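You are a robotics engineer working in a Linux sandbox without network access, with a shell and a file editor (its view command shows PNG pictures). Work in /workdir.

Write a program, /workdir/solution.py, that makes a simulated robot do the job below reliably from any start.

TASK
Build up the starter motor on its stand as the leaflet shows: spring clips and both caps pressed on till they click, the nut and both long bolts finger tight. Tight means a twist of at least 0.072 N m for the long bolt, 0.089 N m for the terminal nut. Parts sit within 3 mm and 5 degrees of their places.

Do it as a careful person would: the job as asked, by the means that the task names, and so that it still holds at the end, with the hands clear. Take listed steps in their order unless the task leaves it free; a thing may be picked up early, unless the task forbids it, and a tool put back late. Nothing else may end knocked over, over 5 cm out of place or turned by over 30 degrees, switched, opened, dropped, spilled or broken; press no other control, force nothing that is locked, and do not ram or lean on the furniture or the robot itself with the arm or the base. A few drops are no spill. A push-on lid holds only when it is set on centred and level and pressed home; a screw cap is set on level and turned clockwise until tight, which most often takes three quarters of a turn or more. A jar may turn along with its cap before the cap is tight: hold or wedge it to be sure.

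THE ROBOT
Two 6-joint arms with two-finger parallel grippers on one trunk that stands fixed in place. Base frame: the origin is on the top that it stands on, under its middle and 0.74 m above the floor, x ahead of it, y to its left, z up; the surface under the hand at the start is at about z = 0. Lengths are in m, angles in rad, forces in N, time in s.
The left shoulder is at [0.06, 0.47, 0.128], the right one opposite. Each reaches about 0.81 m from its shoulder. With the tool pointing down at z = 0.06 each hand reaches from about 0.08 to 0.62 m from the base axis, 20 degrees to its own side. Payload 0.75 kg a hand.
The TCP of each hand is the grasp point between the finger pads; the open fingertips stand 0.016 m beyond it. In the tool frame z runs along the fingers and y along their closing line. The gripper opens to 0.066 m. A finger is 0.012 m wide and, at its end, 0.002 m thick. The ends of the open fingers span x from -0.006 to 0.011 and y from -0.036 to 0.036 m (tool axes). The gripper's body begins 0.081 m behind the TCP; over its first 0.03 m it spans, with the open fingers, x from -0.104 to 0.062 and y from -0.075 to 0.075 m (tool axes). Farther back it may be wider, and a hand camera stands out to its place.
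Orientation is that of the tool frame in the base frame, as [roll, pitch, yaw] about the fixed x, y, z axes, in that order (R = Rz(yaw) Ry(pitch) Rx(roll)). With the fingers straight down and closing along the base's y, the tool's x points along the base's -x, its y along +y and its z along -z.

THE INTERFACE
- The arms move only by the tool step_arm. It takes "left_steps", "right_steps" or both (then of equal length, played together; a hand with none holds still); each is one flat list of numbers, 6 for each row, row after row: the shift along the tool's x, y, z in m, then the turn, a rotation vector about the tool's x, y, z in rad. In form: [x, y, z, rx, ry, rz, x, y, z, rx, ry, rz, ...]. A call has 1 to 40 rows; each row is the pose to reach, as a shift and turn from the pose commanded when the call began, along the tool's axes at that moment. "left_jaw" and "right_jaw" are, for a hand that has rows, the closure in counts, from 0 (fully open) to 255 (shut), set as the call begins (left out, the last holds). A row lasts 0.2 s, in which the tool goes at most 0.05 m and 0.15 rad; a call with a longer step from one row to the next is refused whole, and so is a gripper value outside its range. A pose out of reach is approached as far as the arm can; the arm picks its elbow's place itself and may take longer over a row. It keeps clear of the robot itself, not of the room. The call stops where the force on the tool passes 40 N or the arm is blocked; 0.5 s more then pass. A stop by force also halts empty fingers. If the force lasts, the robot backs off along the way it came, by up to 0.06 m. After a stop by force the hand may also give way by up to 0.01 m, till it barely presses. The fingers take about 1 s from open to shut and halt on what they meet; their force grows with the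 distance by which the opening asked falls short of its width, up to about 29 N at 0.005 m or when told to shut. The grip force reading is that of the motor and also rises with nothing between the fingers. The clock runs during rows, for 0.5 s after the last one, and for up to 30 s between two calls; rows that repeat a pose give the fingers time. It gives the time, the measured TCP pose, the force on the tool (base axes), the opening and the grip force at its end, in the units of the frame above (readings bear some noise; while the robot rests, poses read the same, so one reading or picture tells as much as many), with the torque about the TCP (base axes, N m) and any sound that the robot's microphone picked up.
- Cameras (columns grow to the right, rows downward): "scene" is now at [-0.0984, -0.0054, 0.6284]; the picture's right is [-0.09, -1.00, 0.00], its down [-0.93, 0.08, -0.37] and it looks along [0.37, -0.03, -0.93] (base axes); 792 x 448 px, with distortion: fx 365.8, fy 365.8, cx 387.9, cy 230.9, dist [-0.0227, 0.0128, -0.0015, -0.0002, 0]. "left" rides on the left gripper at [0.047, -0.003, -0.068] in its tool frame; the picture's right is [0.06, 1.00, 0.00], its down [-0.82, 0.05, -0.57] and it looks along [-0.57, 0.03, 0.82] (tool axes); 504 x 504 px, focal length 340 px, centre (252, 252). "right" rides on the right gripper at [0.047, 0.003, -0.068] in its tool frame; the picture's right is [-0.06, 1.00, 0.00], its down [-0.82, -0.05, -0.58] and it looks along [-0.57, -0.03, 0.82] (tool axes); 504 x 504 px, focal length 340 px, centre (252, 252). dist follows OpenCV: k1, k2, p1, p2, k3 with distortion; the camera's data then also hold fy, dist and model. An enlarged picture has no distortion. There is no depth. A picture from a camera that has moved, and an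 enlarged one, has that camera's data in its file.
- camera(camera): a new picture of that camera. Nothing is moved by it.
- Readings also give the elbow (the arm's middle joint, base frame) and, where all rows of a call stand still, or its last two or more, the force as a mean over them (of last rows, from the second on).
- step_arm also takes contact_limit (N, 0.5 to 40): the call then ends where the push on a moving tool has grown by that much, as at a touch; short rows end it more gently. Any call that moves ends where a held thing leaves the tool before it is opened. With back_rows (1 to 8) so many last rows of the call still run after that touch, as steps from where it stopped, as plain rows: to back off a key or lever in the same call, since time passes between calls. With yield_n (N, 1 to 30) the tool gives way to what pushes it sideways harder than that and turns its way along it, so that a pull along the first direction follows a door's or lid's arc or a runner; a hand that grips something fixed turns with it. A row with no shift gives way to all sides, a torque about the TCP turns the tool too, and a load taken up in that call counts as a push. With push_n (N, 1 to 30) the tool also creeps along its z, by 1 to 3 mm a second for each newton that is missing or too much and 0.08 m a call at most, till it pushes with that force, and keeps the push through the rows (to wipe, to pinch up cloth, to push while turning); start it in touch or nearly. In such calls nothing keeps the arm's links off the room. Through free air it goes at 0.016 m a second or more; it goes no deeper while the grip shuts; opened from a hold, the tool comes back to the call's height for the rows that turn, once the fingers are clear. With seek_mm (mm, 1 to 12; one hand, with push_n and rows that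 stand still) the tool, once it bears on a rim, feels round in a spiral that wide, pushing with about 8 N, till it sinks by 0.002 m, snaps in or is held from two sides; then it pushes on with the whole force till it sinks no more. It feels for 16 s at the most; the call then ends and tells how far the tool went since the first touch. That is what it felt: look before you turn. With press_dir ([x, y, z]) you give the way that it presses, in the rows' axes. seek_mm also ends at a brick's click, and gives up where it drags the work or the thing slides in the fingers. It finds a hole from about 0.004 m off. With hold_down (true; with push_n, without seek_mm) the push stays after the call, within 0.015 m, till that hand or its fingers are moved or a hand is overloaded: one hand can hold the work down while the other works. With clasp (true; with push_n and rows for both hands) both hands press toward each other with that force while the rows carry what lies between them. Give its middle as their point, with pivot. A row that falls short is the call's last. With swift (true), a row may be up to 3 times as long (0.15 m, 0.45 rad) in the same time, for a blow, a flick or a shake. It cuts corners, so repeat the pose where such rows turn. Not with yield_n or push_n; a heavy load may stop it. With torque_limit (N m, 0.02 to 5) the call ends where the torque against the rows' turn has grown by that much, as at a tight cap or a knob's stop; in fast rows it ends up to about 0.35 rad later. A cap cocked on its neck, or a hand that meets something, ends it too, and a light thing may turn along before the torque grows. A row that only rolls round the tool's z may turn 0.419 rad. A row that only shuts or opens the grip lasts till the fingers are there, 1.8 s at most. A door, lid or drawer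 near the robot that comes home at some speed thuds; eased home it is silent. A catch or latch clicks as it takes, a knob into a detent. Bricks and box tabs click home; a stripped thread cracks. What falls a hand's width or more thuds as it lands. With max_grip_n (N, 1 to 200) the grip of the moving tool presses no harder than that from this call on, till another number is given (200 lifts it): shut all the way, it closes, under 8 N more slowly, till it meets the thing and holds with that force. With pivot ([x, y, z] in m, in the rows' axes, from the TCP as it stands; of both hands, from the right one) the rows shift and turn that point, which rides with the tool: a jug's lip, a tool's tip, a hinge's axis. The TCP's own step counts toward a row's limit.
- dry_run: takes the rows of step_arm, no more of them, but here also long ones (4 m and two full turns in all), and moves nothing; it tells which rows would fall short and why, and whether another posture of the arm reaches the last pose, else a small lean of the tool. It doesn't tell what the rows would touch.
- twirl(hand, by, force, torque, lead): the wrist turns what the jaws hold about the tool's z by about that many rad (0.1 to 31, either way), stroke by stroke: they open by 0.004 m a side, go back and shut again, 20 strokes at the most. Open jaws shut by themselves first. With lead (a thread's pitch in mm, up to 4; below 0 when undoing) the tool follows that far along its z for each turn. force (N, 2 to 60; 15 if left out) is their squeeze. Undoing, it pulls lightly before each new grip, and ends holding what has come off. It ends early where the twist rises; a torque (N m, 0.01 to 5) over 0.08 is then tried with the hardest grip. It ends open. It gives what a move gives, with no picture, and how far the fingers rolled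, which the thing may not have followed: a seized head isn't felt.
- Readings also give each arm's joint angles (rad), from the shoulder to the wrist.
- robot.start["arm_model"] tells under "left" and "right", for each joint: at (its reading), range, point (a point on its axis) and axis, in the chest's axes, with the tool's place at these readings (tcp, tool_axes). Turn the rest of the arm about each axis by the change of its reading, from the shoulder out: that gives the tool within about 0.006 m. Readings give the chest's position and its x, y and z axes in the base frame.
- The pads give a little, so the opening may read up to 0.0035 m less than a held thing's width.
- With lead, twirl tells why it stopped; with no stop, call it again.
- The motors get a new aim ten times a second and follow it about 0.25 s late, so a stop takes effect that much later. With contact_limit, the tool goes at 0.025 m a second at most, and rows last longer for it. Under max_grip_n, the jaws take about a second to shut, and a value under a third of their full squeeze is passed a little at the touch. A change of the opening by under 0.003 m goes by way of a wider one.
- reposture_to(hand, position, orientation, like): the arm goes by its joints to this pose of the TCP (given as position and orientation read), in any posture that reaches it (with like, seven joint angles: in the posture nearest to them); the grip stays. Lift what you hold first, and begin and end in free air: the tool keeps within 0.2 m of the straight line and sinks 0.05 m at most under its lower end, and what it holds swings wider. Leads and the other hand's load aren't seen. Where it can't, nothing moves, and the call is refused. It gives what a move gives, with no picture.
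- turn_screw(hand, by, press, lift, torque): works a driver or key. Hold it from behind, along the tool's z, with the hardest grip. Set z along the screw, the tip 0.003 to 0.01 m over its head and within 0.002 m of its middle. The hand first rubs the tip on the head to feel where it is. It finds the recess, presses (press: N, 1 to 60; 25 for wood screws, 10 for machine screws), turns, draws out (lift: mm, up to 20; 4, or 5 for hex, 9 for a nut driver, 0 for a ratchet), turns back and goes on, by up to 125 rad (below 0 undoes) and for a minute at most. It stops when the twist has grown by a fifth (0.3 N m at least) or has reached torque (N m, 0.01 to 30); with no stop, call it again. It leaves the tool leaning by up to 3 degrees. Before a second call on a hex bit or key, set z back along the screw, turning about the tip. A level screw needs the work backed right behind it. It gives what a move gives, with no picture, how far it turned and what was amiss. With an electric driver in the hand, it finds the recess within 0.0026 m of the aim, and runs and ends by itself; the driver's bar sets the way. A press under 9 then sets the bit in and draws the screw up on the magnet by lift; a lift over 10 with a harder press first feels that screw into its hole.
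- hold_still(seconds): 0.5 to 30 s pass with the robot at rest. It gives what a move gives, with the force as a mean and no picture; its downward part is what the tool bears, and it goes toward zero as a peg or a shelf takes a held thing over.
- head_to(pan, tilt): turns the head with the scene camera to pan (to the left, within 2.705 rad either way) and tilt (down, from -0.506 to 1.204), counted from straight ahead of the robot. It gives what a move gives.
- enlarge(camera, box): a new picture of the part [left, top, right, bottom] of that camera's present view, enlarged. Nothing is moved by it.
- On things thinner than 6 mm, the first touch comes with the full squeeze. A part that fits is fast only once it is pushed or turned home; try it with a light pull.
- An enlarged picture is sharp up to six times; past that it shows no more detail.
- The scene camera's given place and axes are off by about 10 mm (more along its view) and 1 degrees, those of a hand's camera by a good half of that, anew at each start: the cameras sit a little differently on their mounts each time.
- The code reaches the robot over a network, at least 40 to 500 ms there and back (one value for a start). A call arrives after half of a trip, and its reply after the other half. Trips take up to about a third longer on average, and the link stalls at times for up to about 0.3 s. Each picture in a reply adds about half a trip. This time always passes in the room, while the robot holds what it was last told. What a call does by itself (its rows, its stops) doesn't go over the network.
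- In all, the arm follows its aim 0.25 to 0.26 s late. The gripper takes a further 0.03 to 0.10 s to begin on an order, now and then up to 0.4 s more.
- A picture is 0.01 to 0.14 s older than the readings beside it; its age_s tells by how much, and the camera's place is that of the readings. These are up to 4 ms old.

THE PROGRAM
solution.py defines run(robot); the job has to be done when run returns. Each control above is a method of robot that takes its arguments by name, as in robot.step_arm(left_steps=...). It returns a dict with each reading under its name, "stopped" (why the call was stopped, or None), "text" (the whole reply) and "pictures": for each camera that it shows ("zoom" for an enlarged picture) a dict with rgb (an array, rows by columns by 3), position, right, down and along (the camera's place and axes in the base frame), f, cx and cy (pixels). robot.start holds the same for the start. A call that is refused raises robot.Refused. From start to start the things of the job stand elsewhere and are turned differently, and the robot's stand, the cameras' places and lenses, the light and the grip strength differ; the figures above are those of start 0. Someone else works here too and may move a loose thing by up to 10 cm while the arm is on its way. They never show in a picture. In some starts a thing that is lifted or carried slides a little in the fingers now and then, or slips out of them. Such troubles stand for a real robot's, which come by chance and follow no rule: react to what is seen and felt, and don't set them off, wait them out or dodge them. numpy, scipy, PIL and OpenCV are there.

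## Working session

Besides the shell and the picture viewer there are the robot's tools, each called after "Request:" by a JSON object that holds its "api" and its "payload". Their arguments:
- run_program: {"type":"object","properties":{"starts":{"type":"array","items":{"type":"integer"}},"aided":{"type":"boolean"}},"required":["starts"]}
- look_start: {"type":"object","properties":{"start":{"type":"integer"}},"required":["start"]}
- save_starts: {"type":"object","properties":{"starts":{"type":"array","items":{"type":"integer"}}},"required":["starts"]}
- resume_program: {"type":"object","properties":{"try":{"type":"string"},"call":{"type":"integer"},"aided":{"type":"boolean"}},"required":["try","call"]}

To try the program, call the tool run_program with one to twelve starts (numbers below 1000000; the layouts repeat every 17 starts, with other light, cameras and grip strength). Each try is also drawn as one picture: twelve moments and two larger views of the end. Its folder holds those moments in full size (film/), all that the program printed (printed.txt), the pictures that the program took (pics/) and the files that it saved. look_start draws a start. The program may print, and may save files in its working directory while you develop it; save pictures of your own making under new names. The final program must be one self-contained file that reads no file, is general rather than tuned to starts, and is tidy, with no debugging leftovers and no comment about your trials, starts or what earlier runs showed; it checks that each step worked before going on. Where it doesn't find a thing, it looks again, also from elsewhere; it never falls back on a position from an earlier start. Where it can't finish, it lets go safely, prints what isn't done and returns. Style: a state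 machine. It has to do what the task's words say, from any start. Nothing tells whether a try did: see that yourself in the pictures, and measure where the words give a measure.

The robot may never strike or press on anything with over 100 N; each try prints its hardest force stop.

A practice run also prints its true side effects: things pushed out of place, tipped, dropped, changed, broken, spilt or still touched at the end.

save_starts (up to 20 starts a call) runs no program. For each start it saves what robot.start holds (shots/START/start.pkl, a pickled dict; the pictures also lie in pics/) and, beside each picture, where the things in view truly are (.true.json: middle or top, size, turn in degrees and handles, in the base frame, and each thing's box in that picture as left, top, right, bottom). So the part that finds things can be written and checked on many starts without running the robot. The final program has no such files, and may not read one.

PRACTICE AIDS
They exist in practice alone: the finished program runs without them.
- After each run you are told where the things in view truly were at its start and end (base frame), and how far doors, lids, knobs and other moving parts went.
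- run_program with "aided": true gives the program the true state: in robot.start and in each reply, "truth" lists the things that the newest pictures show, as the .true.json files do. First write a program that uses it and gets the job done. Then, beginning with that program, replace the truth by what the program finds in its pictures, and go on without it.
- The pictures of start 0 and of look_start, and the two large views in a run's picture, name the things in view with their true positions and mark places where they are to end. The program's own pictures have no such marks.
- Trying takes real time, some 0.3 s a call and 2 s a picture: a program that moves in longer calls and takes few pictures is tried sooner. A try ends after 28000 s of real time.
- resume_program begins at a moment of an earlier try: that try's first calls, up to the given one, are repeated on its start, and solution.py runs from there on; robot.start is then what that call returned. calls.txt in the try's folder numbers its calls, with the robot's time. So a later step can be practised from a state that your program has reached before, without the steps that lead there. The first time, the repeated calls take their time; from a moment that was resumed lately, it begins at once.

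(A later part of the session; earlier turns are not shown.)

```bash
cd /workdir && wc -l src/* && cat src/10_geom* src/20_shape*
```

```text
   76 src/10_geom.py
  123 src/20_shape.py
  109 src/30_models.py
  109 src/35_parts.py
  232 src/40_vision.py
   65 src/45_room.py
  378 src/50_arm.py
  180 src/55_table.py
  150 src/58_hand.py
  389 src/60_job.py
 1811 total
import re
from contextlib import suppress
from dataclasses import dataclass
from functools import cached_property, lru_cache

import cv2
import numpy as np
from scipy.spatial import ConvexHull
from scipy.spatial.transform import Rotation
from scipy.stats import siegelslopes


# ---------------------------------------------------------------- poses (lengths in mm)

def pose(at=(0, 0, 0), turn=(0, 0, 0)):
    """A 4 x 4 pose from a place and a rotation vector."""
    T = np.eye(4)
    T[:3, :3] = cv2.Rodrigues(np.array(turn, float))[0]
    T[:3, 3] = at
    return T


def flat(x, y, z=0.0, yaw=0.0):
    return pose((x, y, z), (0, 0, yaw))


def inv(T):
    U = np.eye(4)
    U[:3, :3] = T[:3, :3].T
    U[:3, 3] = -T[:3, :3].T @ T[:3, 3]
    return U


def apply(T, points):
    return np.asarray(points, float) @ T[:3, :3].T + T[:3, 3]


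def rotvec(R):
    return Rotation.from_matrix(R[:3, :3]).as_rotvec()


def twist(T):
    return np.r_[T[:3, 3], rotvec(T)]


def yaw_of(T):
    return float(np.arctan2(T[1, 0] - T[0, 1], T[0, 0] + T[1, 1]))


def tilt_of(T):
    return float(np.arccos(min(1.0, abs(T[2, 2]))))


def wrap(angle, period=2 * np.pi):
    return (angle + period / 2) % period - period / 2


def spread(*sizes):
    """A pose covariance from three lengths (mm) and three angles (degrees)."""
    return np.diag(np.r_[sizes[:3], np.radians(sizes[3:])] ** 2)


def carried(cov, T):
    """A pose covariance of frame B as one of frame A, where T is B as seen from A."""
    A = carry_over(T)
    return A @ cov @ A.T


def carry_over(T):
    """Maps a small shift and turn of frame B into frame A, where T is B as seen from A."""
    R, (x, y, z) = T[:3, :3], T[:3, 3]
    A = np.zeros((6, 6))
    A[:3, :3] = A[3:, 3:] = R
    A[:3, 3:] = np.array([[0, -z, y], [z, 0, -x], [-y, x, 0]]) @ R
    return A


# ---------------------------------------------------------------- shapes

class Shape:
    """The edges of a thing, for finding it, and its solids, for telling what it hides."""

    def __init__(self, spacing=1.5):
        self.spacing = spacing
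        self.points, self.tangents = np.zeros((0, 3)), np.zeros((0, 3))
        self.walls, self.tubes, self.blocks = [], [], []

    def _count(self, length, least):
        return max(least, int(length / self.spacing))

    def _add(self, points, tangents):
        self.points = np.vstack([self.points, points])
        self.tangents = np.vstack([self.tangents, tangents])

    def ring(self, r, z, at=(0, 0)):
        n = self._count(2 * np.pi * r, 16)
        a = (np.arange(n) + 0.5) * 2 * np.pi / n
        c, s, o = np.cos(a), np.sin(a), np.zeros(n)
        self._add(np.c_[at[0] + r * c, at[1] + r * s, z + o], np.c_[-s, c, o])

    def line(self, a, b):
        a, b = np.array(a, float), np.array(b, float)
        length = np.linalg.norm(b - a)
        n = self._count(length, 2)
        self._add(a + np.outer((np.arange(n) + 0.7) / (n + 0.4), b - a), np.tile((b - a) / length, (n, 1)))

    def tube(self, r, z0, z1, bore=0.0, at=(0, 0), outline=True):
        self.tubes.append((at[0], at[1], z0, z1, bore, r))
        if outline:
            n = self._count(z1 - z0, 2)
            self.walls += [(at[0], at[1], z0 + (z1 - z0) * (i + 0.7) / (n + 0.4), r) for i in range(n)]

    def turned(self, rings=(), walls=(), fill=(), at=(0, 0)):
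        """Adds a round body: its rings (r, z), its walls and its unseen fill (r, z0, z1 and any bore)."""
        for ring in rings:
            self.ring(*ring, at=at)
        for wall in walls:
            self.tube(*wall, at=at)
        for solid in fill:
            self.tube(*solid, at=at, outline=False)
        return self

    def hull(self, corners):
        self.blocks.append(np.unique(ConvexHull(corners).equations.round(6), axis=0))

    def prism(self, corners, z0, z1, edges="tbs"):
        """A convex upright prism; edges names which of its top, bottom and side edges show."""
        corners = [tuple(c) for c in corners]
        self.hull([c + (z,) for c in corners for z in (z0, z1)])
        for a, b in zip(corners, corners[1:] + corners[:1]):
            if "t" in edges:
                self.line(a + (z1,), b + (z1,))
            if "b" in edges:
                self.line(a + (z0,), b + (z0,))
            if "s" in edges:
                self.line(a + (z0,), a + (z1,))

    def box(self, x0, x1, y0, y1, z0, z1, edges="tbs", yaw=0.0):
        corners = apply(flat(0, 0, 0, yaw), [(x0, y0, 0), (x1, y0, 0), (x1, y1, 0), (x0, y1, 0)])
        self.prism(corners[:, :2], z0, z1, edges)

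    def hexagon(self, flats, z0, z1, at=(0, 0), edges="tbs", yaw=0.0):
        a = yaw + np.arange(6) * np.pi / 3
        self.prism(np.c_[np.cos(a), np.sin(a)] * flats / np.sqrt(3) + at, z0, z1, edges)

    def add(self, other, T):
        """Takes in another shape that stands upright at T."""
        T = flat(*T[:3, 3], yaw_of(T))
        R, t = T[:3, :3], T[:3, 3]
        self._add(apply(T, other.points), other.tangents @ R.T)
        self.walls += [(*apply(T, wall[:3]), wall[3]) for wall in other.walls]
        self.tubes += [(*apply(T, tube[:3]), tube[3] + t[2], *tube[4:]) for tube in other.tubes]
        self.blocks += [np.c_[faces[:, :3] @ R.T, faces[:, 3] - faces[:, :3] @ R.T @ t] for faces in other.blocks]

    def outside(self):
        """A few points on its outside."""
        a = np.arange(8) * np.pi / 4
        rims = [np.c_[x + r * np.cos(a), y + r * np.sin(a), z + 0 * a] for x, y, z0, z1, _, r in self.tubes for z in (z0, z1)]
        return np.vstack(rims + [self.points[::len(self.points) // 30 + 1]])

    def edges(self, eye):
        """Points and directions of all edges, with the outlines of round walls as seen from eye."""
        if not self.walls:
            return self.points, self.tangents
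        w = np.array(self.walls)
        to_eye = eye[:2] - w[:, :2]
        aside = np.arccos(np.clip(w[:, 3] / np.linalg.norm(to_eye, axis=1), -1, 1))
        heading = np.arctan2(to_eye[:, 1], to_eye[:, 0])
        rims = [np.c_[w[:, 0] + w[:, 3] * np.cos(a), w[:, 1] + w[:, 3] * np.sin(a), w[:, 2]]
                for a in (heading - aside, heading + aside)]
        return np.vstack([self.points] + rims), np.vstack([self.tangents, np.tile((0, 0, 1.0), (2 * len(w), 1))])

    def hides(self, points, eye, grow=-0.05):
        """Which points lie behind this thing as seen from eye, with its solids grown by so much."""
        ray = eye - points
        length = np.linalg.norm(ray, axis=1)
        ray = ray / length[:, None]
        ray[np.abs(ray) < 1e-9] = 1e-9
        hidden = np.zeros(len(points), bool)
        if self.tubes:
            x, y, z0, z1, bore, r = np.array(self.tubes).T[:, :, None]
            a, b = (z0 - grow - points[:, 2]) / ray[:, 2], (z1 + grow - points[:, 2]) / ray[:, 2]
            enter, leave = np.maximum(np.minimum(a, b), 0), np.minimum(np.maximum(a, b), length)
            dx, dy, level = points[:, 0] - x, points[:, 1] - y, ray[:, 0] ** 2 + ray[:, 1] ** 2
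            nearest = -(dx * ray[:, 0] + dy * ray[:, 1]) / level
            miss = dx ** 2 + dy ** 2 - nearest ** 2 * level

            def within(radius):
                half = np.sqrt(np.maximum(radius ** 2 - miss, 0) / level)
                return np.maximum(np.minimum(nearest + half, leave) - np.maximum(nearest - half, enter), 0)
            hidden |= (within(r + grow) - within(np.maximum(bore - grow, 0) * (bore > 0)) > 0.05).any(0)
        for faces in self.blocks:
            rate = ray @ faces[:, :3].T
            rate[np.abs(rate) < 1e-9] = 1e-9
            t = (grow - faces[:, 3] - points @ faces[:, :3].T) / rate
            enter = np.maximum(np.where(rate < 0, t, -np.inf).max(1), 0)
            hidden |= np.minimum(np.where(rate > 0, t, np.inf).min(1), length) - enter > 0.05
        return hidden
```

```bash
cd /workdir && cat src/30_models* src/35_parts*
```

```text
# ---------------------------------------------------------------- the motor and its parts
# Each part's frame lies under its middle as it stands. The stand's frame lies on the table under the
# motor's axis, with the solenoid toward -y.

EARS, BIG_STUD, SMALL_STUD = ((43.2, 0), (-43.2, 0)), (0, -62.2), (0, -83.3)
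BOX_TURNS = np.radians((45, 135, -135, -45))


def stand_shape():
    s = Shape(2.5)
    s.box(-70.1, 70.1, -115.2, 75.2, 0, 3.9, "t")
    for at in ((-57.2, -102.3), (57.2, -102.3), (-57.2, 62.2), (57.2, 62.2)):
        s.turned([(6.2, 6)], fill=[(4, 6, 10)], at=at)
    s.turned([(37.05, 81.3), (33, 81.3), (32, 80.2), (28, 77.3), (28, 69.3), (20.7, 62.1)],
             [(37.05, 77.3, 81.3, 32), (37.05, 53, 77.3, 28)], [(28, 43, 53)])
    for at in EARS:
        s.turned([(5.7, 81.4)], [(7.3, 65, 81)], at=at)
    for at in ((-36.5, 36.1), (-44.5, -36.3), (35.7, 36.1)):
        s.turned([(9.3, 50.6)], fill=[(9.3, 43, 50.6)], at=at)
    s.prism([(-43, 42), (-52, -40), (0, -32), (40, 0), (42, 42)], 43, 49, "")
    s.turned([(19.7, 140)], [(19.7, 123, 139), (20.9, 83, 123)], [(22, 53, 78)], at=(0, -71.2))
    s.turned([(3, 161.7)], [(3.75, 146, 160.7)], [(7, 141, 144)], at=BIG_STUD)
    return s.turned([(3, 150.6)], [(3.85, 141, 149.6)], at=SMALL_STUD)


def feet_shape():
    """The robot's own feet: that of the head's pole, and the plates under the arms."""
    s = Shape(3).turned([(49.3, 44)], fill=[(19, 44, 600)])
    for side in (1, -1):
        rim = [(x, side * y, 10) for x, y in ((162, 500), (162, 428), (102, 368), (18, 368), (-20, 406))]
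        for a, b in zip(rim, rim[1:]):
            s.line(a, b)
    return s


def rack_shape():
    s = Shape(3)
    s.box(-31.6, 31.6, -74.2, 74.2, 0, 53.5)
    return s


def holder_shape():
    s = Shape(1.5).turned([(35, 7.2), (31.1, 8.1), (14, 8.1)], fill=[(35, 4, 8, 14)])
    for at in EARS:
        s.turned([(8, 8), (3.8, 7.1)], fill=[(8, 4, 7.9, 3.8)], at=at)
    s.turned([(9.05, 7.1), (4.95, 7.1)], fill=[(9, 4, 7, 5)], at=BIG_STUD)
    s.box(-6.3, 6.3, -45.4, -37.2, 4, 8, "t")
    s.box(-5.5, 5.5, -54, -34, 4, 7, "")
    for turn in BOX_TURNS:
        s.box(15, 28.5, 4.5, 5.9, 8, 16, "", turn)
        s.box(15, 28.5, -5.9, -4.5, 8, 16, "", turn)
        s.box(27.1, 28.5, -4.5, 4.5, 8, 16, "", turn)
        rim = apply(flat(0, 0, 16, turn), [(15, 5.25, 0), (27.8, 5.25, 0), (27.8, -5.25, 0), (15, -5.25, 0)])
        for a, b in zip(rim, rim[1:]):
            s.line(a, b)
    return s


def cover_shape():
    s = Shape(1.5).turned([(35.5, 0.4), (35.5, 30.5), (34, 32), (11, 32), (11, 44.7), (9.8, 46), (5.35, 46)],
                          [(35.5, 0.4, 30.5), (11, 32, 44.7, 5.3)], [(34, 30.5, 32), (9.8, 44.7, 46, 5.3)])
    for at in EARS:
        s.turned([(7.4, 0.7), (7.4, 31.7)], [(7.4, 0.7, 31.7)], at=at)
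    return s


def brush_shape():
    s = Shape(0.7)
    s.box(-5.85, 5.85, -3.9, 3.9, 0, 15.5)
    return s


def clip_shape():
    s = Shape(0.8)
    s.box(-5.95, 5.95, -8.15, 8.15, 17, 18.4, "t")
    s.box(-2.8, 2.8, -4.8, 4.8, 18.4, 23.5, "")
    for side in (1, -1):
        s.box(-5.95, 5.95, 6.85 * side, 8.15 * side, 0, 17, "bs")
    return s


def nut_shape():
    s = Shape(0.8).turned([(7.9, 1.4), (4.4, 15.8)], fill=[(7.8, 0, 1.4)])
    s.hexagon(13, 1.5, 15.75, edges="ts")
    return s


def bolt_shape():
    s = Shape(0.8).turned([(6.3, 108.7), (2.3, 0.5)], fill=[(6.2, 108, 109.3)])
    s.hexagon(9.85, 109.5, 116.5, edges="ts")
    s.spacing = 2.0
    return s.turned(walls=[(2.35, 0.5, 108)])


PINION = Shape(1.5).turned([(20, 17.2), (20, 28.8), (18, 30.9), (10, 30.9), (10, 42.5), (7.7, 43), (5.7, 41)],
                           [(20, 17.2, 28.8), (10, 30.9, 42.5, 5.7)], [(18, 28.8, 30.9), (11, 0, 17.2)])
PLATE = Shape(1.5).turned([(31.5, 0.9), (31.5, 7.4), (30, 9), (10.4, 9), (10.4, 18.5), (7.35, 19), (5.35, 17)],
                          [(31.5, 0.9, 7.4), (10.4, 9, 18.5, 5.35)], [(30, 7.4, 9)])
HOUSING = Shape(2).turned([(35, 0.3), (35, 63.9), (32, 63.4)], [(35, 0.3, 63.5, 32)], [(32, 12, 51, 26)])
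ARMATURE = Shape(1.5).turned([(4.9, 2), (24, 89.2), (24, 120.7), (12.35, 133.5), (12.35, 154.8), (5, 156.7), (3.1, 178)],
                             [(5, 2, 78), (24, 89.2, 120.7), (12.35, 133.5, 154.8), (5, 156.7, 176)],
                             [(19, 78, 89.2), (19, 120.7, 129), (9, 154.8, 156.5)])
COLLAR = Shape(1).turned([(9.5, 0.3), (9.5, 6.5), (6.5, 7), (5.5, 6), (5.5, 1)], [(9.5, 0.3, 6.5, 5.5)])
GREY_CAP = Shape(1).turned([(13.4, 0.2), (13.4, 9.7)], [(13.4, 0.2, 9.7)])
RED_CAP = Shape(1).turned([(7.5, 0.4), (7.5, 12.3), (7.5, 15.5)], [(7.5, 0.4, 15.5)])
STAND, FEET, RACK, HOLDER, COVER = stand_shape(), feet_shape(), rack_shape(), holder_shape(), cover_shape()
BRUSH, CLIP, NUT, BOLT = brush_shape(), clip_shape(), nut_shape(), bolt_shape()


FINGERTIPS, OPEN = 15.5, 66.0


@dataclass
class Grip:
    """A way to take a part."""
    T: np.ndarray               # the tool's pose on the part
    width: float
    opening: float
    lean: float
    final: bool                 # whether the part can be fitted in this grip, or has to be set down and taken anew


@dataclass(frozen=True, eq=False)
class Kind:
    """What is known of a kind of part."""
    name: str
    shape: Shape
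    radius: float
    height: float
    tint: tuple                 # see View.tint
    width: float                # between the fingers
    tips: float                 # height of the fingertips on it
    period: float = 0           # degrees after which it looks the same again; 0 if it is round
    ways: tuple = ()            # the hand's turns on it in degrees, where not any will do
    length: float = 0.0         # of a square part, which can be gripped across as well
    aside: float = 0.0          # how far from its axis it is gripped
    across: float = 2.0         # where it lies across the fingers
    lean: float = 0.0           # tall parts are held aslant, or the arm could not lift them over the motor
    weight: float = 0.0         # N
    extras: tuple = ()          # blocks that stand out of its round body, see Room.put

    @property
    def blocks(self):
        return ((0, 0, 0, 0, self.radius, self.height),) + self.extras

    def turns(self, step):
        """Yaws, step degrees apart, that cover all its looks."""
        return np.radians(np.arange(0, self.period or 1, step))

    def grips(self):
        """All ways to take it."""
        ways = [(turn, self.width) for turn in self.ways or range(0, 360, 30)] + [(turn, self.length) for turn in (90, 270) if self.length]
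        for lean in (0, -0.2, 0.2, -0.4, 0.4)[:1 if self.lean else None]:
            for turn, width in ways:
                T = upright(0, self.aside, 0, 0, self.lean + lean) @ pose((-self.across, 0, -FINGERTIPS))
                lowest = apply(T, [(9, 0, FINGERTIPS), (-1, 0, FINGERTIPS), (-6, 0, 13)])[:, 2].min()
                for spare in (20, 10):
                    yield Grip(flat(0, 0, self.tips - lowest, np.radians(turn)) @ T, width, min(width + spare, OPEN), lean,
                               width == self.width and not (self.length and lean))


HEXAGON = (0, 60, 120, 180, 240, 300)
pinion = Kind("drive pinion", PINION, 20, 43, (0.25, -0.15, -0.55), 20, 33.5)
plate = Kind("centre plate", PLATE, 31.5, 10, (0.21, 0.13, -0.25), 21, 11.5, extras=((0, 0, 0, 0, 10.5, 19),))
housing = Kind("field housing", HOUSING, 35, 64, (0.1, 0.07, -0.8), 3, 55, aside=33.5, weight=4)
armature = Kind("armature", ARMATURE, 5, 178, (0.2, 0.05, -0.3), 24.7, 139, lean=-0.28, weight=4,
                extras=((0, 0, 0, 0, 24.5, 128), (0, 0, 0, 0, 12.5, 156)))
holder = Kind("brush holder", HOLDER, 35, 16, (0.37, -0.11, -0.64), 57, 10, 360, (45, 135, 225, 315),
              extras=((0, 0, 43, 0, 8, 8), (0, -45, 0, 17, 9, 8)))
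nut = Kind("terminal nut", NUT, 8, 16, (0.29, -0.22, -0.38), 13, 5, 60, HEXAGON, across=1.0)
brush = Kind("brush", BRUSH, 7, 16, (0.36, -0.02, -0.55), 8, 10.5, 180, (0, 180), 11.7, across=0.0)
clip = Kind("spring clip", CLIP, 10, 24, (-0.02, 0.27, -0.4), 16.3, 10, 180, (0, 180), 11.9, across=1.0)
collar = Kind("thrust collar", COLLAR, 9.5, 7, (0.31, -0.23, -0.1), 19, 2)
cover = Kind("end cover", COVER, 35.5, 32, (0.21, 0.13, -0.2), 22, 35, 180, extras=((0, 0, 43, 0, 7.5, 32), (0, 0, 0, 0, 11, 46)))
bolt = Kind("long bolt", BOLT, 6.5, 117, (0.2, -0.15, -0.2), 10, 110.5, 60, HEXAGON, lean=-0.28)
red_cap = Kind("red cap", RED_CAP, 7.5, 17, (0.98, 0.04, -0.57), 15, 8)
grey_cap = Kind("grey cap", GREY_CAP, 13.5, 11, (0.18, 0.14, 0.0), 26.8, 3.5)
RACK_HOLES = ((armature, (3, 39.7, 4), 0.25), (bolt, (2, -16.2, 4), 0.45), (bolt, (2, -56.2, 4), 0.45))    # with the least score


@dataclass(frozen=True, eq=False)
class Step:
    """One part of the leaflet and how it goes on."""
    kind: Kind
    on: Kind                    # the part that gives it its place; None for the stand
    seat: tuple                 # x, y, z and yaw on that part
    entry: float                # how far above its seat it may first touch
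    aims: tuple = ()            # the ways that the hand may face there in degrees, where not any will do
    proud: float = 0.0          # how far above its seat it rests before it is pressed or screwed home
    drop: float = 2.2           # from how far above that it finds its way alone
    click: bool = False
    torque: float = 0.0         # N m that count as tight
    pitch: float = 0.0


def in_boxes(kind, radius, entry, **more):
    """One step for each brush box; the hand looks inward, or the shaft would hide the box."""
    return [Step(kind, holder, (radius * np.cos(a), radius * np.sin(a), 8, a), entry, (np.degrees(a) + 180,), **more)
            for a in BOX_TURNS]


STEPS = [
    Step(pinion, None, (0, 0, 34, 0), 48),
    Step(plate, None, (0, 0, 77.6, 0), 5),
    Step(housing, None, (0, 0, 81.6, 0), 16),
    Step(armature, None, (0, 0, 12.2, 0), 133),
    Step(holder, None, (0, 0, 140.8, 0), 51),
    Step(nut, None, (*BIG_STUD, 147.4, 0), 15, proud=5, torque=0.089, pitch=0.9),
    *in_boxes(brush, 20.1, 8.5, drop=4.5),
    *in_boxes(clip, 21.3, 17, proud=3.5, click=True),
    Step(collar, armature, (0, 0, 156.7, 0), 22, (0, -90, 180, 90), drop=4),
    Step(cover, holder, (0, 0, 8.3, 0), 42),
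    *(Step(bolt, cover, (*at, -75.2, 0), 108, proud=5.2, torque=0.072, pitch=0.8) for at in EARS),
    Step(red_cap, None, (*SMALL_STUD, 141.3, 0), 10, proud=3.5, click=True),
    Step(grey_cap, cover, (0, 0, 36.2, 0), 10, proud=3, click=True),
]
```

```bash
cd /workdir && cat src/40_vision* src/45_room*
```

```text
# ---------------------------------------------------------------- fitting shapes to pictures

class View:
    """One picture with its camera; T is the camera's pose in whatever frame the caller works in."""

    def __init__(self, picture, T=None):
        self.rgb = picture["rgb"]
        self.f, self.centre = float(picture["f"]), np.array([picture["cx"], picture["cy"]]) - 0.5
        self.size = np.array(self.rgb.shape[1::-1])
        self.T = T
        if T is None:
            self.T = np.eye(4)
            axes = np.c_[picture["right"], picture["down"], picture["along"]]
            self.T[:3, :3] = Rotation.from_matrix(axes).as_matrix()
            self.T[:3, 3] = 1000 * np.asarray(picture["position"])
        self.tone = cv2.GaussianBlur(np.log(self.rgb.astype(np.float32) + 24), (0, 0), 0.7)
        self.slopes = {}

    @cached_property
    def tint(self):
        """Each pixel's redness, blueness and brightness, beside those of the green table."""
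        red, green, blue = self.tone.transpose(2, 0, 1)
        tint = np.dstack([red - green, blue - green, green])
        some = tint[::4, ::4].reshape(-1, 3)
        some = some[some[:, 0] <= np.percentile(some[:, 0], 10) + 0.05]
        return tint - np.median(some, axis=0)

    @cached_property
    def covered(self):
        """How surely each pixel shows something else than the table."""
        red, blue, light = self.tint.transpose(2, 0, 1)
        return np.clip(np.maximum(np.hypot(red, blue) / 0.07 - 0.8, -light / 0.15 - 3.3), 0, 1).astype(np.float32)

    @cached_property
    def table(self):
        """Which pixels lie within the outline of the table."""
        bare = cv2.morphologyEx((self.covered < 0.1).astype(np.uint8), cv2.MORPH_OPEN, np.ones((5, 5), np.uint8))
        outline = max(cv2.findContours(bare, cv2.RETR_EXTERNAL, cv2.CHAIN_APPROX_SIMPLE)[0], key=cv2.contourArea)
        return cv2.erode(cv2.fillConvexPoly(np.zeros_like(bare), cv2.convexHull(outline), 1), np.ones((5, 5), np.uint8))

    def project(self, points):
        c = apply(inv(self.T), points)
        return self.centre + self.f * c[..., :2] / np.maximum(c[..., 2:], 1.0)

    def on_level(self, pixel, z):
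        """Where the ray through a pixel meets the level z."""
        ray = (np.asarray(pixel) - self.centre) / self.f @ self.T[:3, :2].T + self.T[:3, 2]
        return self.T[:3, 3] + ray * (z - self.T[2, 3]) / np.minimum(ray[..., 2:], -0.05)

    def slope_maps(self, shrink):
        """How much each spot looks like an edge, for each of eight directions, in a shrunk picture."""
        if shrink not in self.slopes:
            size = tuple(int(n) // shrink for n in self.size)
            small = cv2.resize(self.tone[:size[1] * shrink, :size[0] * shrink], size, interpolation=cv2.INTER_AREA)
            gx, gy = (cv2.Sobel(small, cv2.CV_32F, d, 1 - d, scale=1 / 8) for d in (1, 0))
            maps = []
            for a in np.arange(8) * np.pi / 8:
                across = np.linalg.norm(gx * np.cos(a) + gy * np.sin(a), axis=2)
                along = np.linalg.norm(gy * np.cos(a) - gx * np.sin(a), axis=2)
                strength = np.maximum(across - 1.5 * along, 0)
                maps.append(cv2.GaussianBlur(strength / (strength + 0.04), (0, 0), 0.8))
            self.slopes[shrink] = np.array(maps, np.float32)
        return self.slopes[shrink]


class Trace:
    """The visible edge points of a shape in one view."""

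    def __init__(self, view, shape, T, others=()):
        self.view = view
        eye = view.T[:3, 3]
        points, tangents = shape.edges(apply(inv(T), eye))
        world = apply(T, points)
        pixels = view.project(world)
        keep = ((pixels > 3) & (pixels < view.size - 4)).all(1) & ((world - eye) @ view.T[:3, 2] > 15)
        index = np.flatnonzero(keep)
        index = index[~shape.hides(points[index], apply(inv(T), eye))]
        for other, U, grow in others:
            index = index[~other.hides(apply(inv(U), world[index]), apply(inv(U), eye), grow)]
        step = view.project(apply(T, points[index] + 0.1 * tangents[index])) - pixels[index]
        length = np.linalg.norm(step, axis=1)
        scale = view.f / np.linalg.norm(world[index] - eye, axis=1)
        plain = length > 0.025 * scale
        self.index, self.scale = index[plain], float(np.median(scale)) if len(index) else 1.0
        self.points, self.pixels = points[self.index], pixels[self.index]
        self.normals = (step[plain] / length[plain, None])[:, ::-1] * (1, -1)

    def search(self, reach):
        """Finds the picture's edges that cross each point's normal within reach pixels."""
        steps = np.arange(-int(reach) - 2, int(reach) + 3, dtype=float)
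        along = self.normals[:, ::-1] * (1, -1)
        grid = self.pixels[:, None] + steps[:, None] * self.normals[:, None]
        bands = [cv2.remap(self.view.tone, (grid + d * along[:, None]).astype(np.float32), None,
                           cv2.INTER_LINEAR, borderMode=cv2.BORDER_REPLICATE) for d in (-1.5, 0, 1.5)]
        profile = sum(bands) / 3
        across = np.linalg.norm(profile[:, 2:] - profile[:, :-2], axis=2) / 2
        aslant = np.linalg.norm(bands[2] - bands[0], axis=2)[:, 2:-2] / 3
        left, mid, right = across[:, :-2], across[:, 1:-1], across[:, 2:]
        strength = np.where((mid > left) & (mid >= right), np.maximum(mid - aslant - 0.006, 0), 0)
        offsets = steps[2:-2] + 0.5 * (left - right) / np.minimum(left - 2 * mid + right, -1e-9)
        best = np.argsort(-strength, axis=1)[:, :5]
        strength = np.take_along_axis(strength, best, 1)
        self.offsets = np.where(strength > 0, np.take_along_axis(offsets, best, 1), 0)
        self.weights = strength / (strength + 0.03)

    def pull(self, T, blur):
        """Each point's distance to its likely edge, that match's weight, and how the pose moves it."""
        M = inv(self.view.T) @ T
        c = apply(M, self.points)
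        moved = ((self.view.centre + self.view.f * c[:, :2] / c[:, 2:] - self.pixels) * self.normals).sum(1)
        gaps = self.offsets - moved[:, None]
        likely = self.weights * np.exp(-0.5 * (gaps / blur) ** 2)
        total = likely.sum(1)
        push = np.c_[self.normals, -(self.normals * c[:, :2]).sum(1) / c[:, 2]] * self.view.f / c[:, 2:] @ M[:3, :3]
        return ((likely * gaps).sum(1) / (total + 1e-9), total ** 2 / (total + 0.1) / np.maximum(total, 1),
                np.c_[push, np.cross(self.points, push)], likely.max(1))


@dataclass
class Fit:
    """A pose found in pictures."""
    prior: np.ndarray
    T: np.ndarray
    score: float = 0.0          # the share of its edges that show
    count: int = 0              # how many points of them are in view
    seen: np.ndarray = None     # the pose by the pictures alone
    doubt: np.ndarray = None    # and its covariance


def blend(prior, cov, seen, doubt):
    """The likeliest pose, given two estimates of it."""
    step = cov @ np.linalg.solve(cov + doubt, twist(inv(prior) @ seen))
    return prior @ pose(step[:3], step[3:])


def refine(views, shape, T, prior, cov, others=(), reaches=(6, 3, 2)):
    """Draws the shape's edges onto the pictures' edges, from T on, within what the prior pose allows."""
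    firmness = np.linalg.inv(cov)
    for reach in reaches:
        traces = [t for t in (Trace(view, shape, T, others) for view in views) if len(t.index) >= 6]
        if not traces:
            return Fit(prior, prior)
        for trace in traces:
            trace.search(reach + 1)
        for blur in np.linspace(reach * 0.6, max(reach * 0.3, 0.8), 5):
            H, g, shown, last = np.linalg.inv(spread(50, 50, 50, 30, 30, 30)), np.zeros(6), [], T
            for trace in traces:
                gap, weight, J, best = trace.pull(T, blur)
                weight = weight / (0.5 * blur) ** 2 / max(2.0, len(gap) / 60)
                H += J.T @ (J * weight[:, None])
                g += J.T @ (weight * gap)
                shown.append(best)
            step = np.linalg.solve(H + firmness, g - firmness @ twist(inv(prior) @ T))
            T = T @ pose(step[:3], step[3:])
    shown, step = np.concatenate(shown), np.linalg.solve(H, g)
    return Fit(prior, T, float(shown.mean()), len(shown), last @ pose(step[:3], step[3:]),
               np.linalg.inv(H) + model_doubt(traces[0].points, apply(inv(T), views[0].T[:3, 3])))


def model_doubt(points, eye):
    """What a shape's own small faults do to its fitted pose: mostly to its distance and its turn."""
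    middle = points.mean(0)
    angle = 0.08 / np.sqrt(points.var(0).sum())
    cov = np.diag([0.05 ** 2] * 3 + [angle ** 2] * 3)
    cov[:3, :3] += np.outer(eye - middle, eye - middle) * angle ** 2
    return carried(cov, pose(middle))


def slide(view, shape, T, radius, others=(), count=3):
    """Slides the shape's picture about within radius pixels; gives the best (score, shift) pairs."""
    trace = Trace(view, shape, T, others)
    if len(trace.index) < 6:
        return []
    shrink = int(np.clip(radius / 14, 1, 4))
    n = int(radius / shrink) + 1
    maps = view.slope_maps(shrink)
    some = np.linspace(0, len(trace.index) - 1, min(len(trace.index), 400)).astype(int)
    way = np.round(np.arctan2(trace.normals[some, 1], trace.normals[some, 0]) * 8 / np.pi).astype(int) % 8
    x, y = np.round((trace.pixels[some] + 0.5) / shrink - 0.5).astype(int).T
    steps = np.arange(-n, n + 1)
    rows, columns = np.clip(y[:, None] + steps, 0, maps.shape[1] - 1), np.clip(x[:, None] + steps, 0, maps.shape[2] - 1)
    score = maps[way[:, None, None], rows[:, :, None], columns[:, None, :]].mean(0)
    peaks = np.argwhere(score >= cv2.dilate(score, np.ones((5, 5), np.uint8)))
    peaks = peaks[np.argsort(-score[tuple(peaks.T)])[:count]]
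    return [(float(score[i, j]), shrink * np.array([steps[j], steps[i]], float)) for i, j in peaks]


def locate(views, shape, prior, cov, others=(), turns=(0,), tries=3):
    """Searches round the prior pose, turned each of the given ways, and refines the likeliest places."""
    view, middle = views[0], shape.points.mean(0)
    found = []
    for turn in turns:
        seed, doubt = prior @ flat(0, 0, 0, turn), carried(cov, flat(0, 0, 0, -turn))
        at = view.project(apply(seed, middle))
        J = np.array([(view.project(apply(seed @ pose(d[:3], d[3:]), middle)) - at) * 1e3 for d in np.eye(6) * 1e-3]).T
        blur = J @ doubt @ J.T + np.eye(2)
        radius = min(3 * np.sqrt(np.linalg.eigvalsh(blur)[-1]), 160)
        for score, shift in slide(view, shape, seed, radius, others, tries):
            step = doubt @ J.T @ np.linalg.solve(blur, shift)
            odd = shift @ np.linalg.solve(blur, shift)
            found.append((score / (1 + odd / 60), seed @ pose(step[:3], step[3:]), seed, doubt))
    found.sort(key=lambda one: -one[0])
    fits = [refine(views, shape, T, seed, doubt, others) for _, T, seed, doubt in found[:tries]]
    return max(fits, key=lambda fit: fit.score, default=Fit(prior, prior))


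def patches(view, tint, radius, height):
    """Places on the table where the picture has a patch of this tint and size, the plainest first."""
    size = radius * view.f / np.linalg.norm(view.on_level(view.size / 2, 0) - view.T[:3, 3])
    like = view.covered * view.table / (1 + (((view.tint - tint) / (0.15, 0.15, 0.8)) ** 2).sum(2)).astype(np.float32)
    patch = cv2.GaussianBlur(like, (0, 0), 0.7 * size) - 0.8 * cv2.GaussianBlur(like, (0, 0), 1.6 * size)
    peaks = np.argwhere((patch >= cv2.dilate(patch, np.ones((2 * int(size) + 1,) * 2, np.uint8))) & (patch > 0.04))
    places = view.on_level(peaks[np.argsort(-patch[tuple(peaks.T)]), ::-1], height)
    return [at for at in places if at[0] < 540 and abs(at[1]) < 540]


def silhouette(view, shape, T):
    """How well the shape covers a patch on the table and no more than it, and that patch's tint."""
    pixels = view.project(apply(T, shape.edges(apply(inv(T), view.T[:3, 3]))[0]))
    rim = max(2, int(4 * view.f / np.linalg.norm(T[:3, 3] - view.T[:3, 3])))
    low, high = np.clip([pixels.min(0) - 2 * rim, pixels.max(0) + 2 * rim], 0, view.size - 1).astype(int)
    step = 1 + (high - low).max() // 70
    x, y = np.meshgrid(*(np.arange(a, b + 1, step) for a, b in zip(low, high)))
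    ground = view.on_level(np.c_[x.ravel(), y.ravel()], -1)
    inside = shape.hides(apply(inv(T), ground), apply(inv(T), view.T[:3, 3])).reshape(x.shape)
    if inside.sum() < 9:
        return 0.0, np.zeros(3)
    near = cv2.dilate(inside.astype(np.uint8), np.ones((2 * (rim // step + 1) + 1,) * 2, np.uint8)) > 0
    covered = view.covered[y, x]
    share = covered[inside].sum() / (inside.sum() + covered[near & ~inside].sum())
    return float(share), np.median(view.tint[y, x][inside], axis=0)


# ---------------------------------------------------------------- room to move in

def fingers(width):
    """The two fingers at this opening, in the tool frame."""
    shape = Shape(1.0)
    for side in (1, -1):
        near, far, outer, back, inner, *root = (np.array(
            [(9.04, 0, 15.3), (-0.56, -0.08, 15), (9.04, 1.35, 16.3), (15.31, 15.11, -15), (-13.23, 3.51, -20),
             (-0.56, 1.35, 16), (-11.5, 15, -15), (16, 3.5, -20), (-25, 7, -55), (22, 7, -55), (-25, 35, -50), (23, 35, -50)])
            + (0, width / 2, 0)) * (1, side, 1)
        for a, b in ((near, far), (outer, back), (far, inner)):
            shape.line(a, b)
        shape.hull([near, far, outer, back, inner] + root)
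    return shape


@lru_cache(maxsize=None)
def hand_points(width):
    """Points on the outside of the hand at this opening, in the tool frame."""
    points = []
    for z in (16, 10, 3, -5, -15, -26, -37, -48, -62):
        back = 16 - z
        xs = np.linspace(np.clip(-0.6 - 0.36 * back, -25, -6), min(9 + 0.25 * back, 26), 3 + (back > 12) + (back > 40))
        ys = np.linspace(0.1 * back, min(1.4 + 0.44 * back, 28), 2 + (back > 25)) + width / 2
        points += [(x, side * y, z) for x in xs for y in ys for side in (1, -1)]
    rail, camera, housing, motor = (-22, 22, 76, -76, -102), (22, 62, 10, -70, -92), (-113, -40, 24, -97, -138), (-40, 26, 26, -88, -160)
    for x0, x1, half, low, high in (rail, camera, housing, motor):
        xs, ys, zs = (np.linspace(a, b, int(abs(b - a) / 12) + 2) for a, b in ((x0, x1), (-half, half), (low, high)))
        points += [(x, y, low) for x in xs for y in ys]
        points += [(x, y, z) for z in zs[:0:-2] for x in xs for y in ys if x in (x0, x1) or abs(y) == half]
    return np.array(points, float)


class Room:
    """What stands on the table, each thing as a few upright blocks with rounded corners."""

    def __init__(self):
        self.things = {}

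    def put(self, name, T, blocks):
        """Each block is x, y, half length, half width, corner radius and top, in the thing's frame."""
        rows = [np.r_[apply(T, (x, y, 0))[:2], yaw_of(T), hx, hy, r, top + T[2, 3]] for x, y, hx, hy, r, top in blocks]
        self.things[name] = np.array(rows)

    def gap(self, points, without=()):
        """The least distance from the points to anything but the things named."""
        blocks = np.vstack([rows for name, rows in self.things.items() if name not in without])
        low, high = points.min(0) - 40, points.max(0) + 40
        size = np.hypot(blocks[:, 3], blocks[:, 4])[:, None] + blocks[:, 5:6]
        blocks = blocks[((blocks[:, :2] + size > low[:2]) & (blocks[:, :2] - size < high[:2])).all(1) & (blocks[:, 6] > low[2])]
        if not len(blocks):
            return 40.0
        x, y, yaw, hx, hy, r, top = blocks.T[:, :, None]
        dx, dy, c, s = points[:, 0] - x, points[:, 1] - y, np.cos(yaw), np.sin(yaw)
        u, v = np.abs(c * dx + s * dy) - hx, np.abs(c * dy - s * dx) - hy
        aside = np.hypot(np.maximum(u, 0), np.maximum(v, 0)) + np.minimum(np.maximum(u, v), 0) - r
        above = points[:, 2] - top
        gaps = np.hypot(np.maximum(aside, 0), np.maximum(above, 0)) + np.minimum(np.maximum(aside, above), 0)
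        return min(40.0, float(gaps.min()))

    def screens(self, point, eye):
        """Whether the point lies in or behind something, as seen from eye."""
        return self.gap(np.linspace(point, point + 0.6 * (eye - point), 80)) < 0
```

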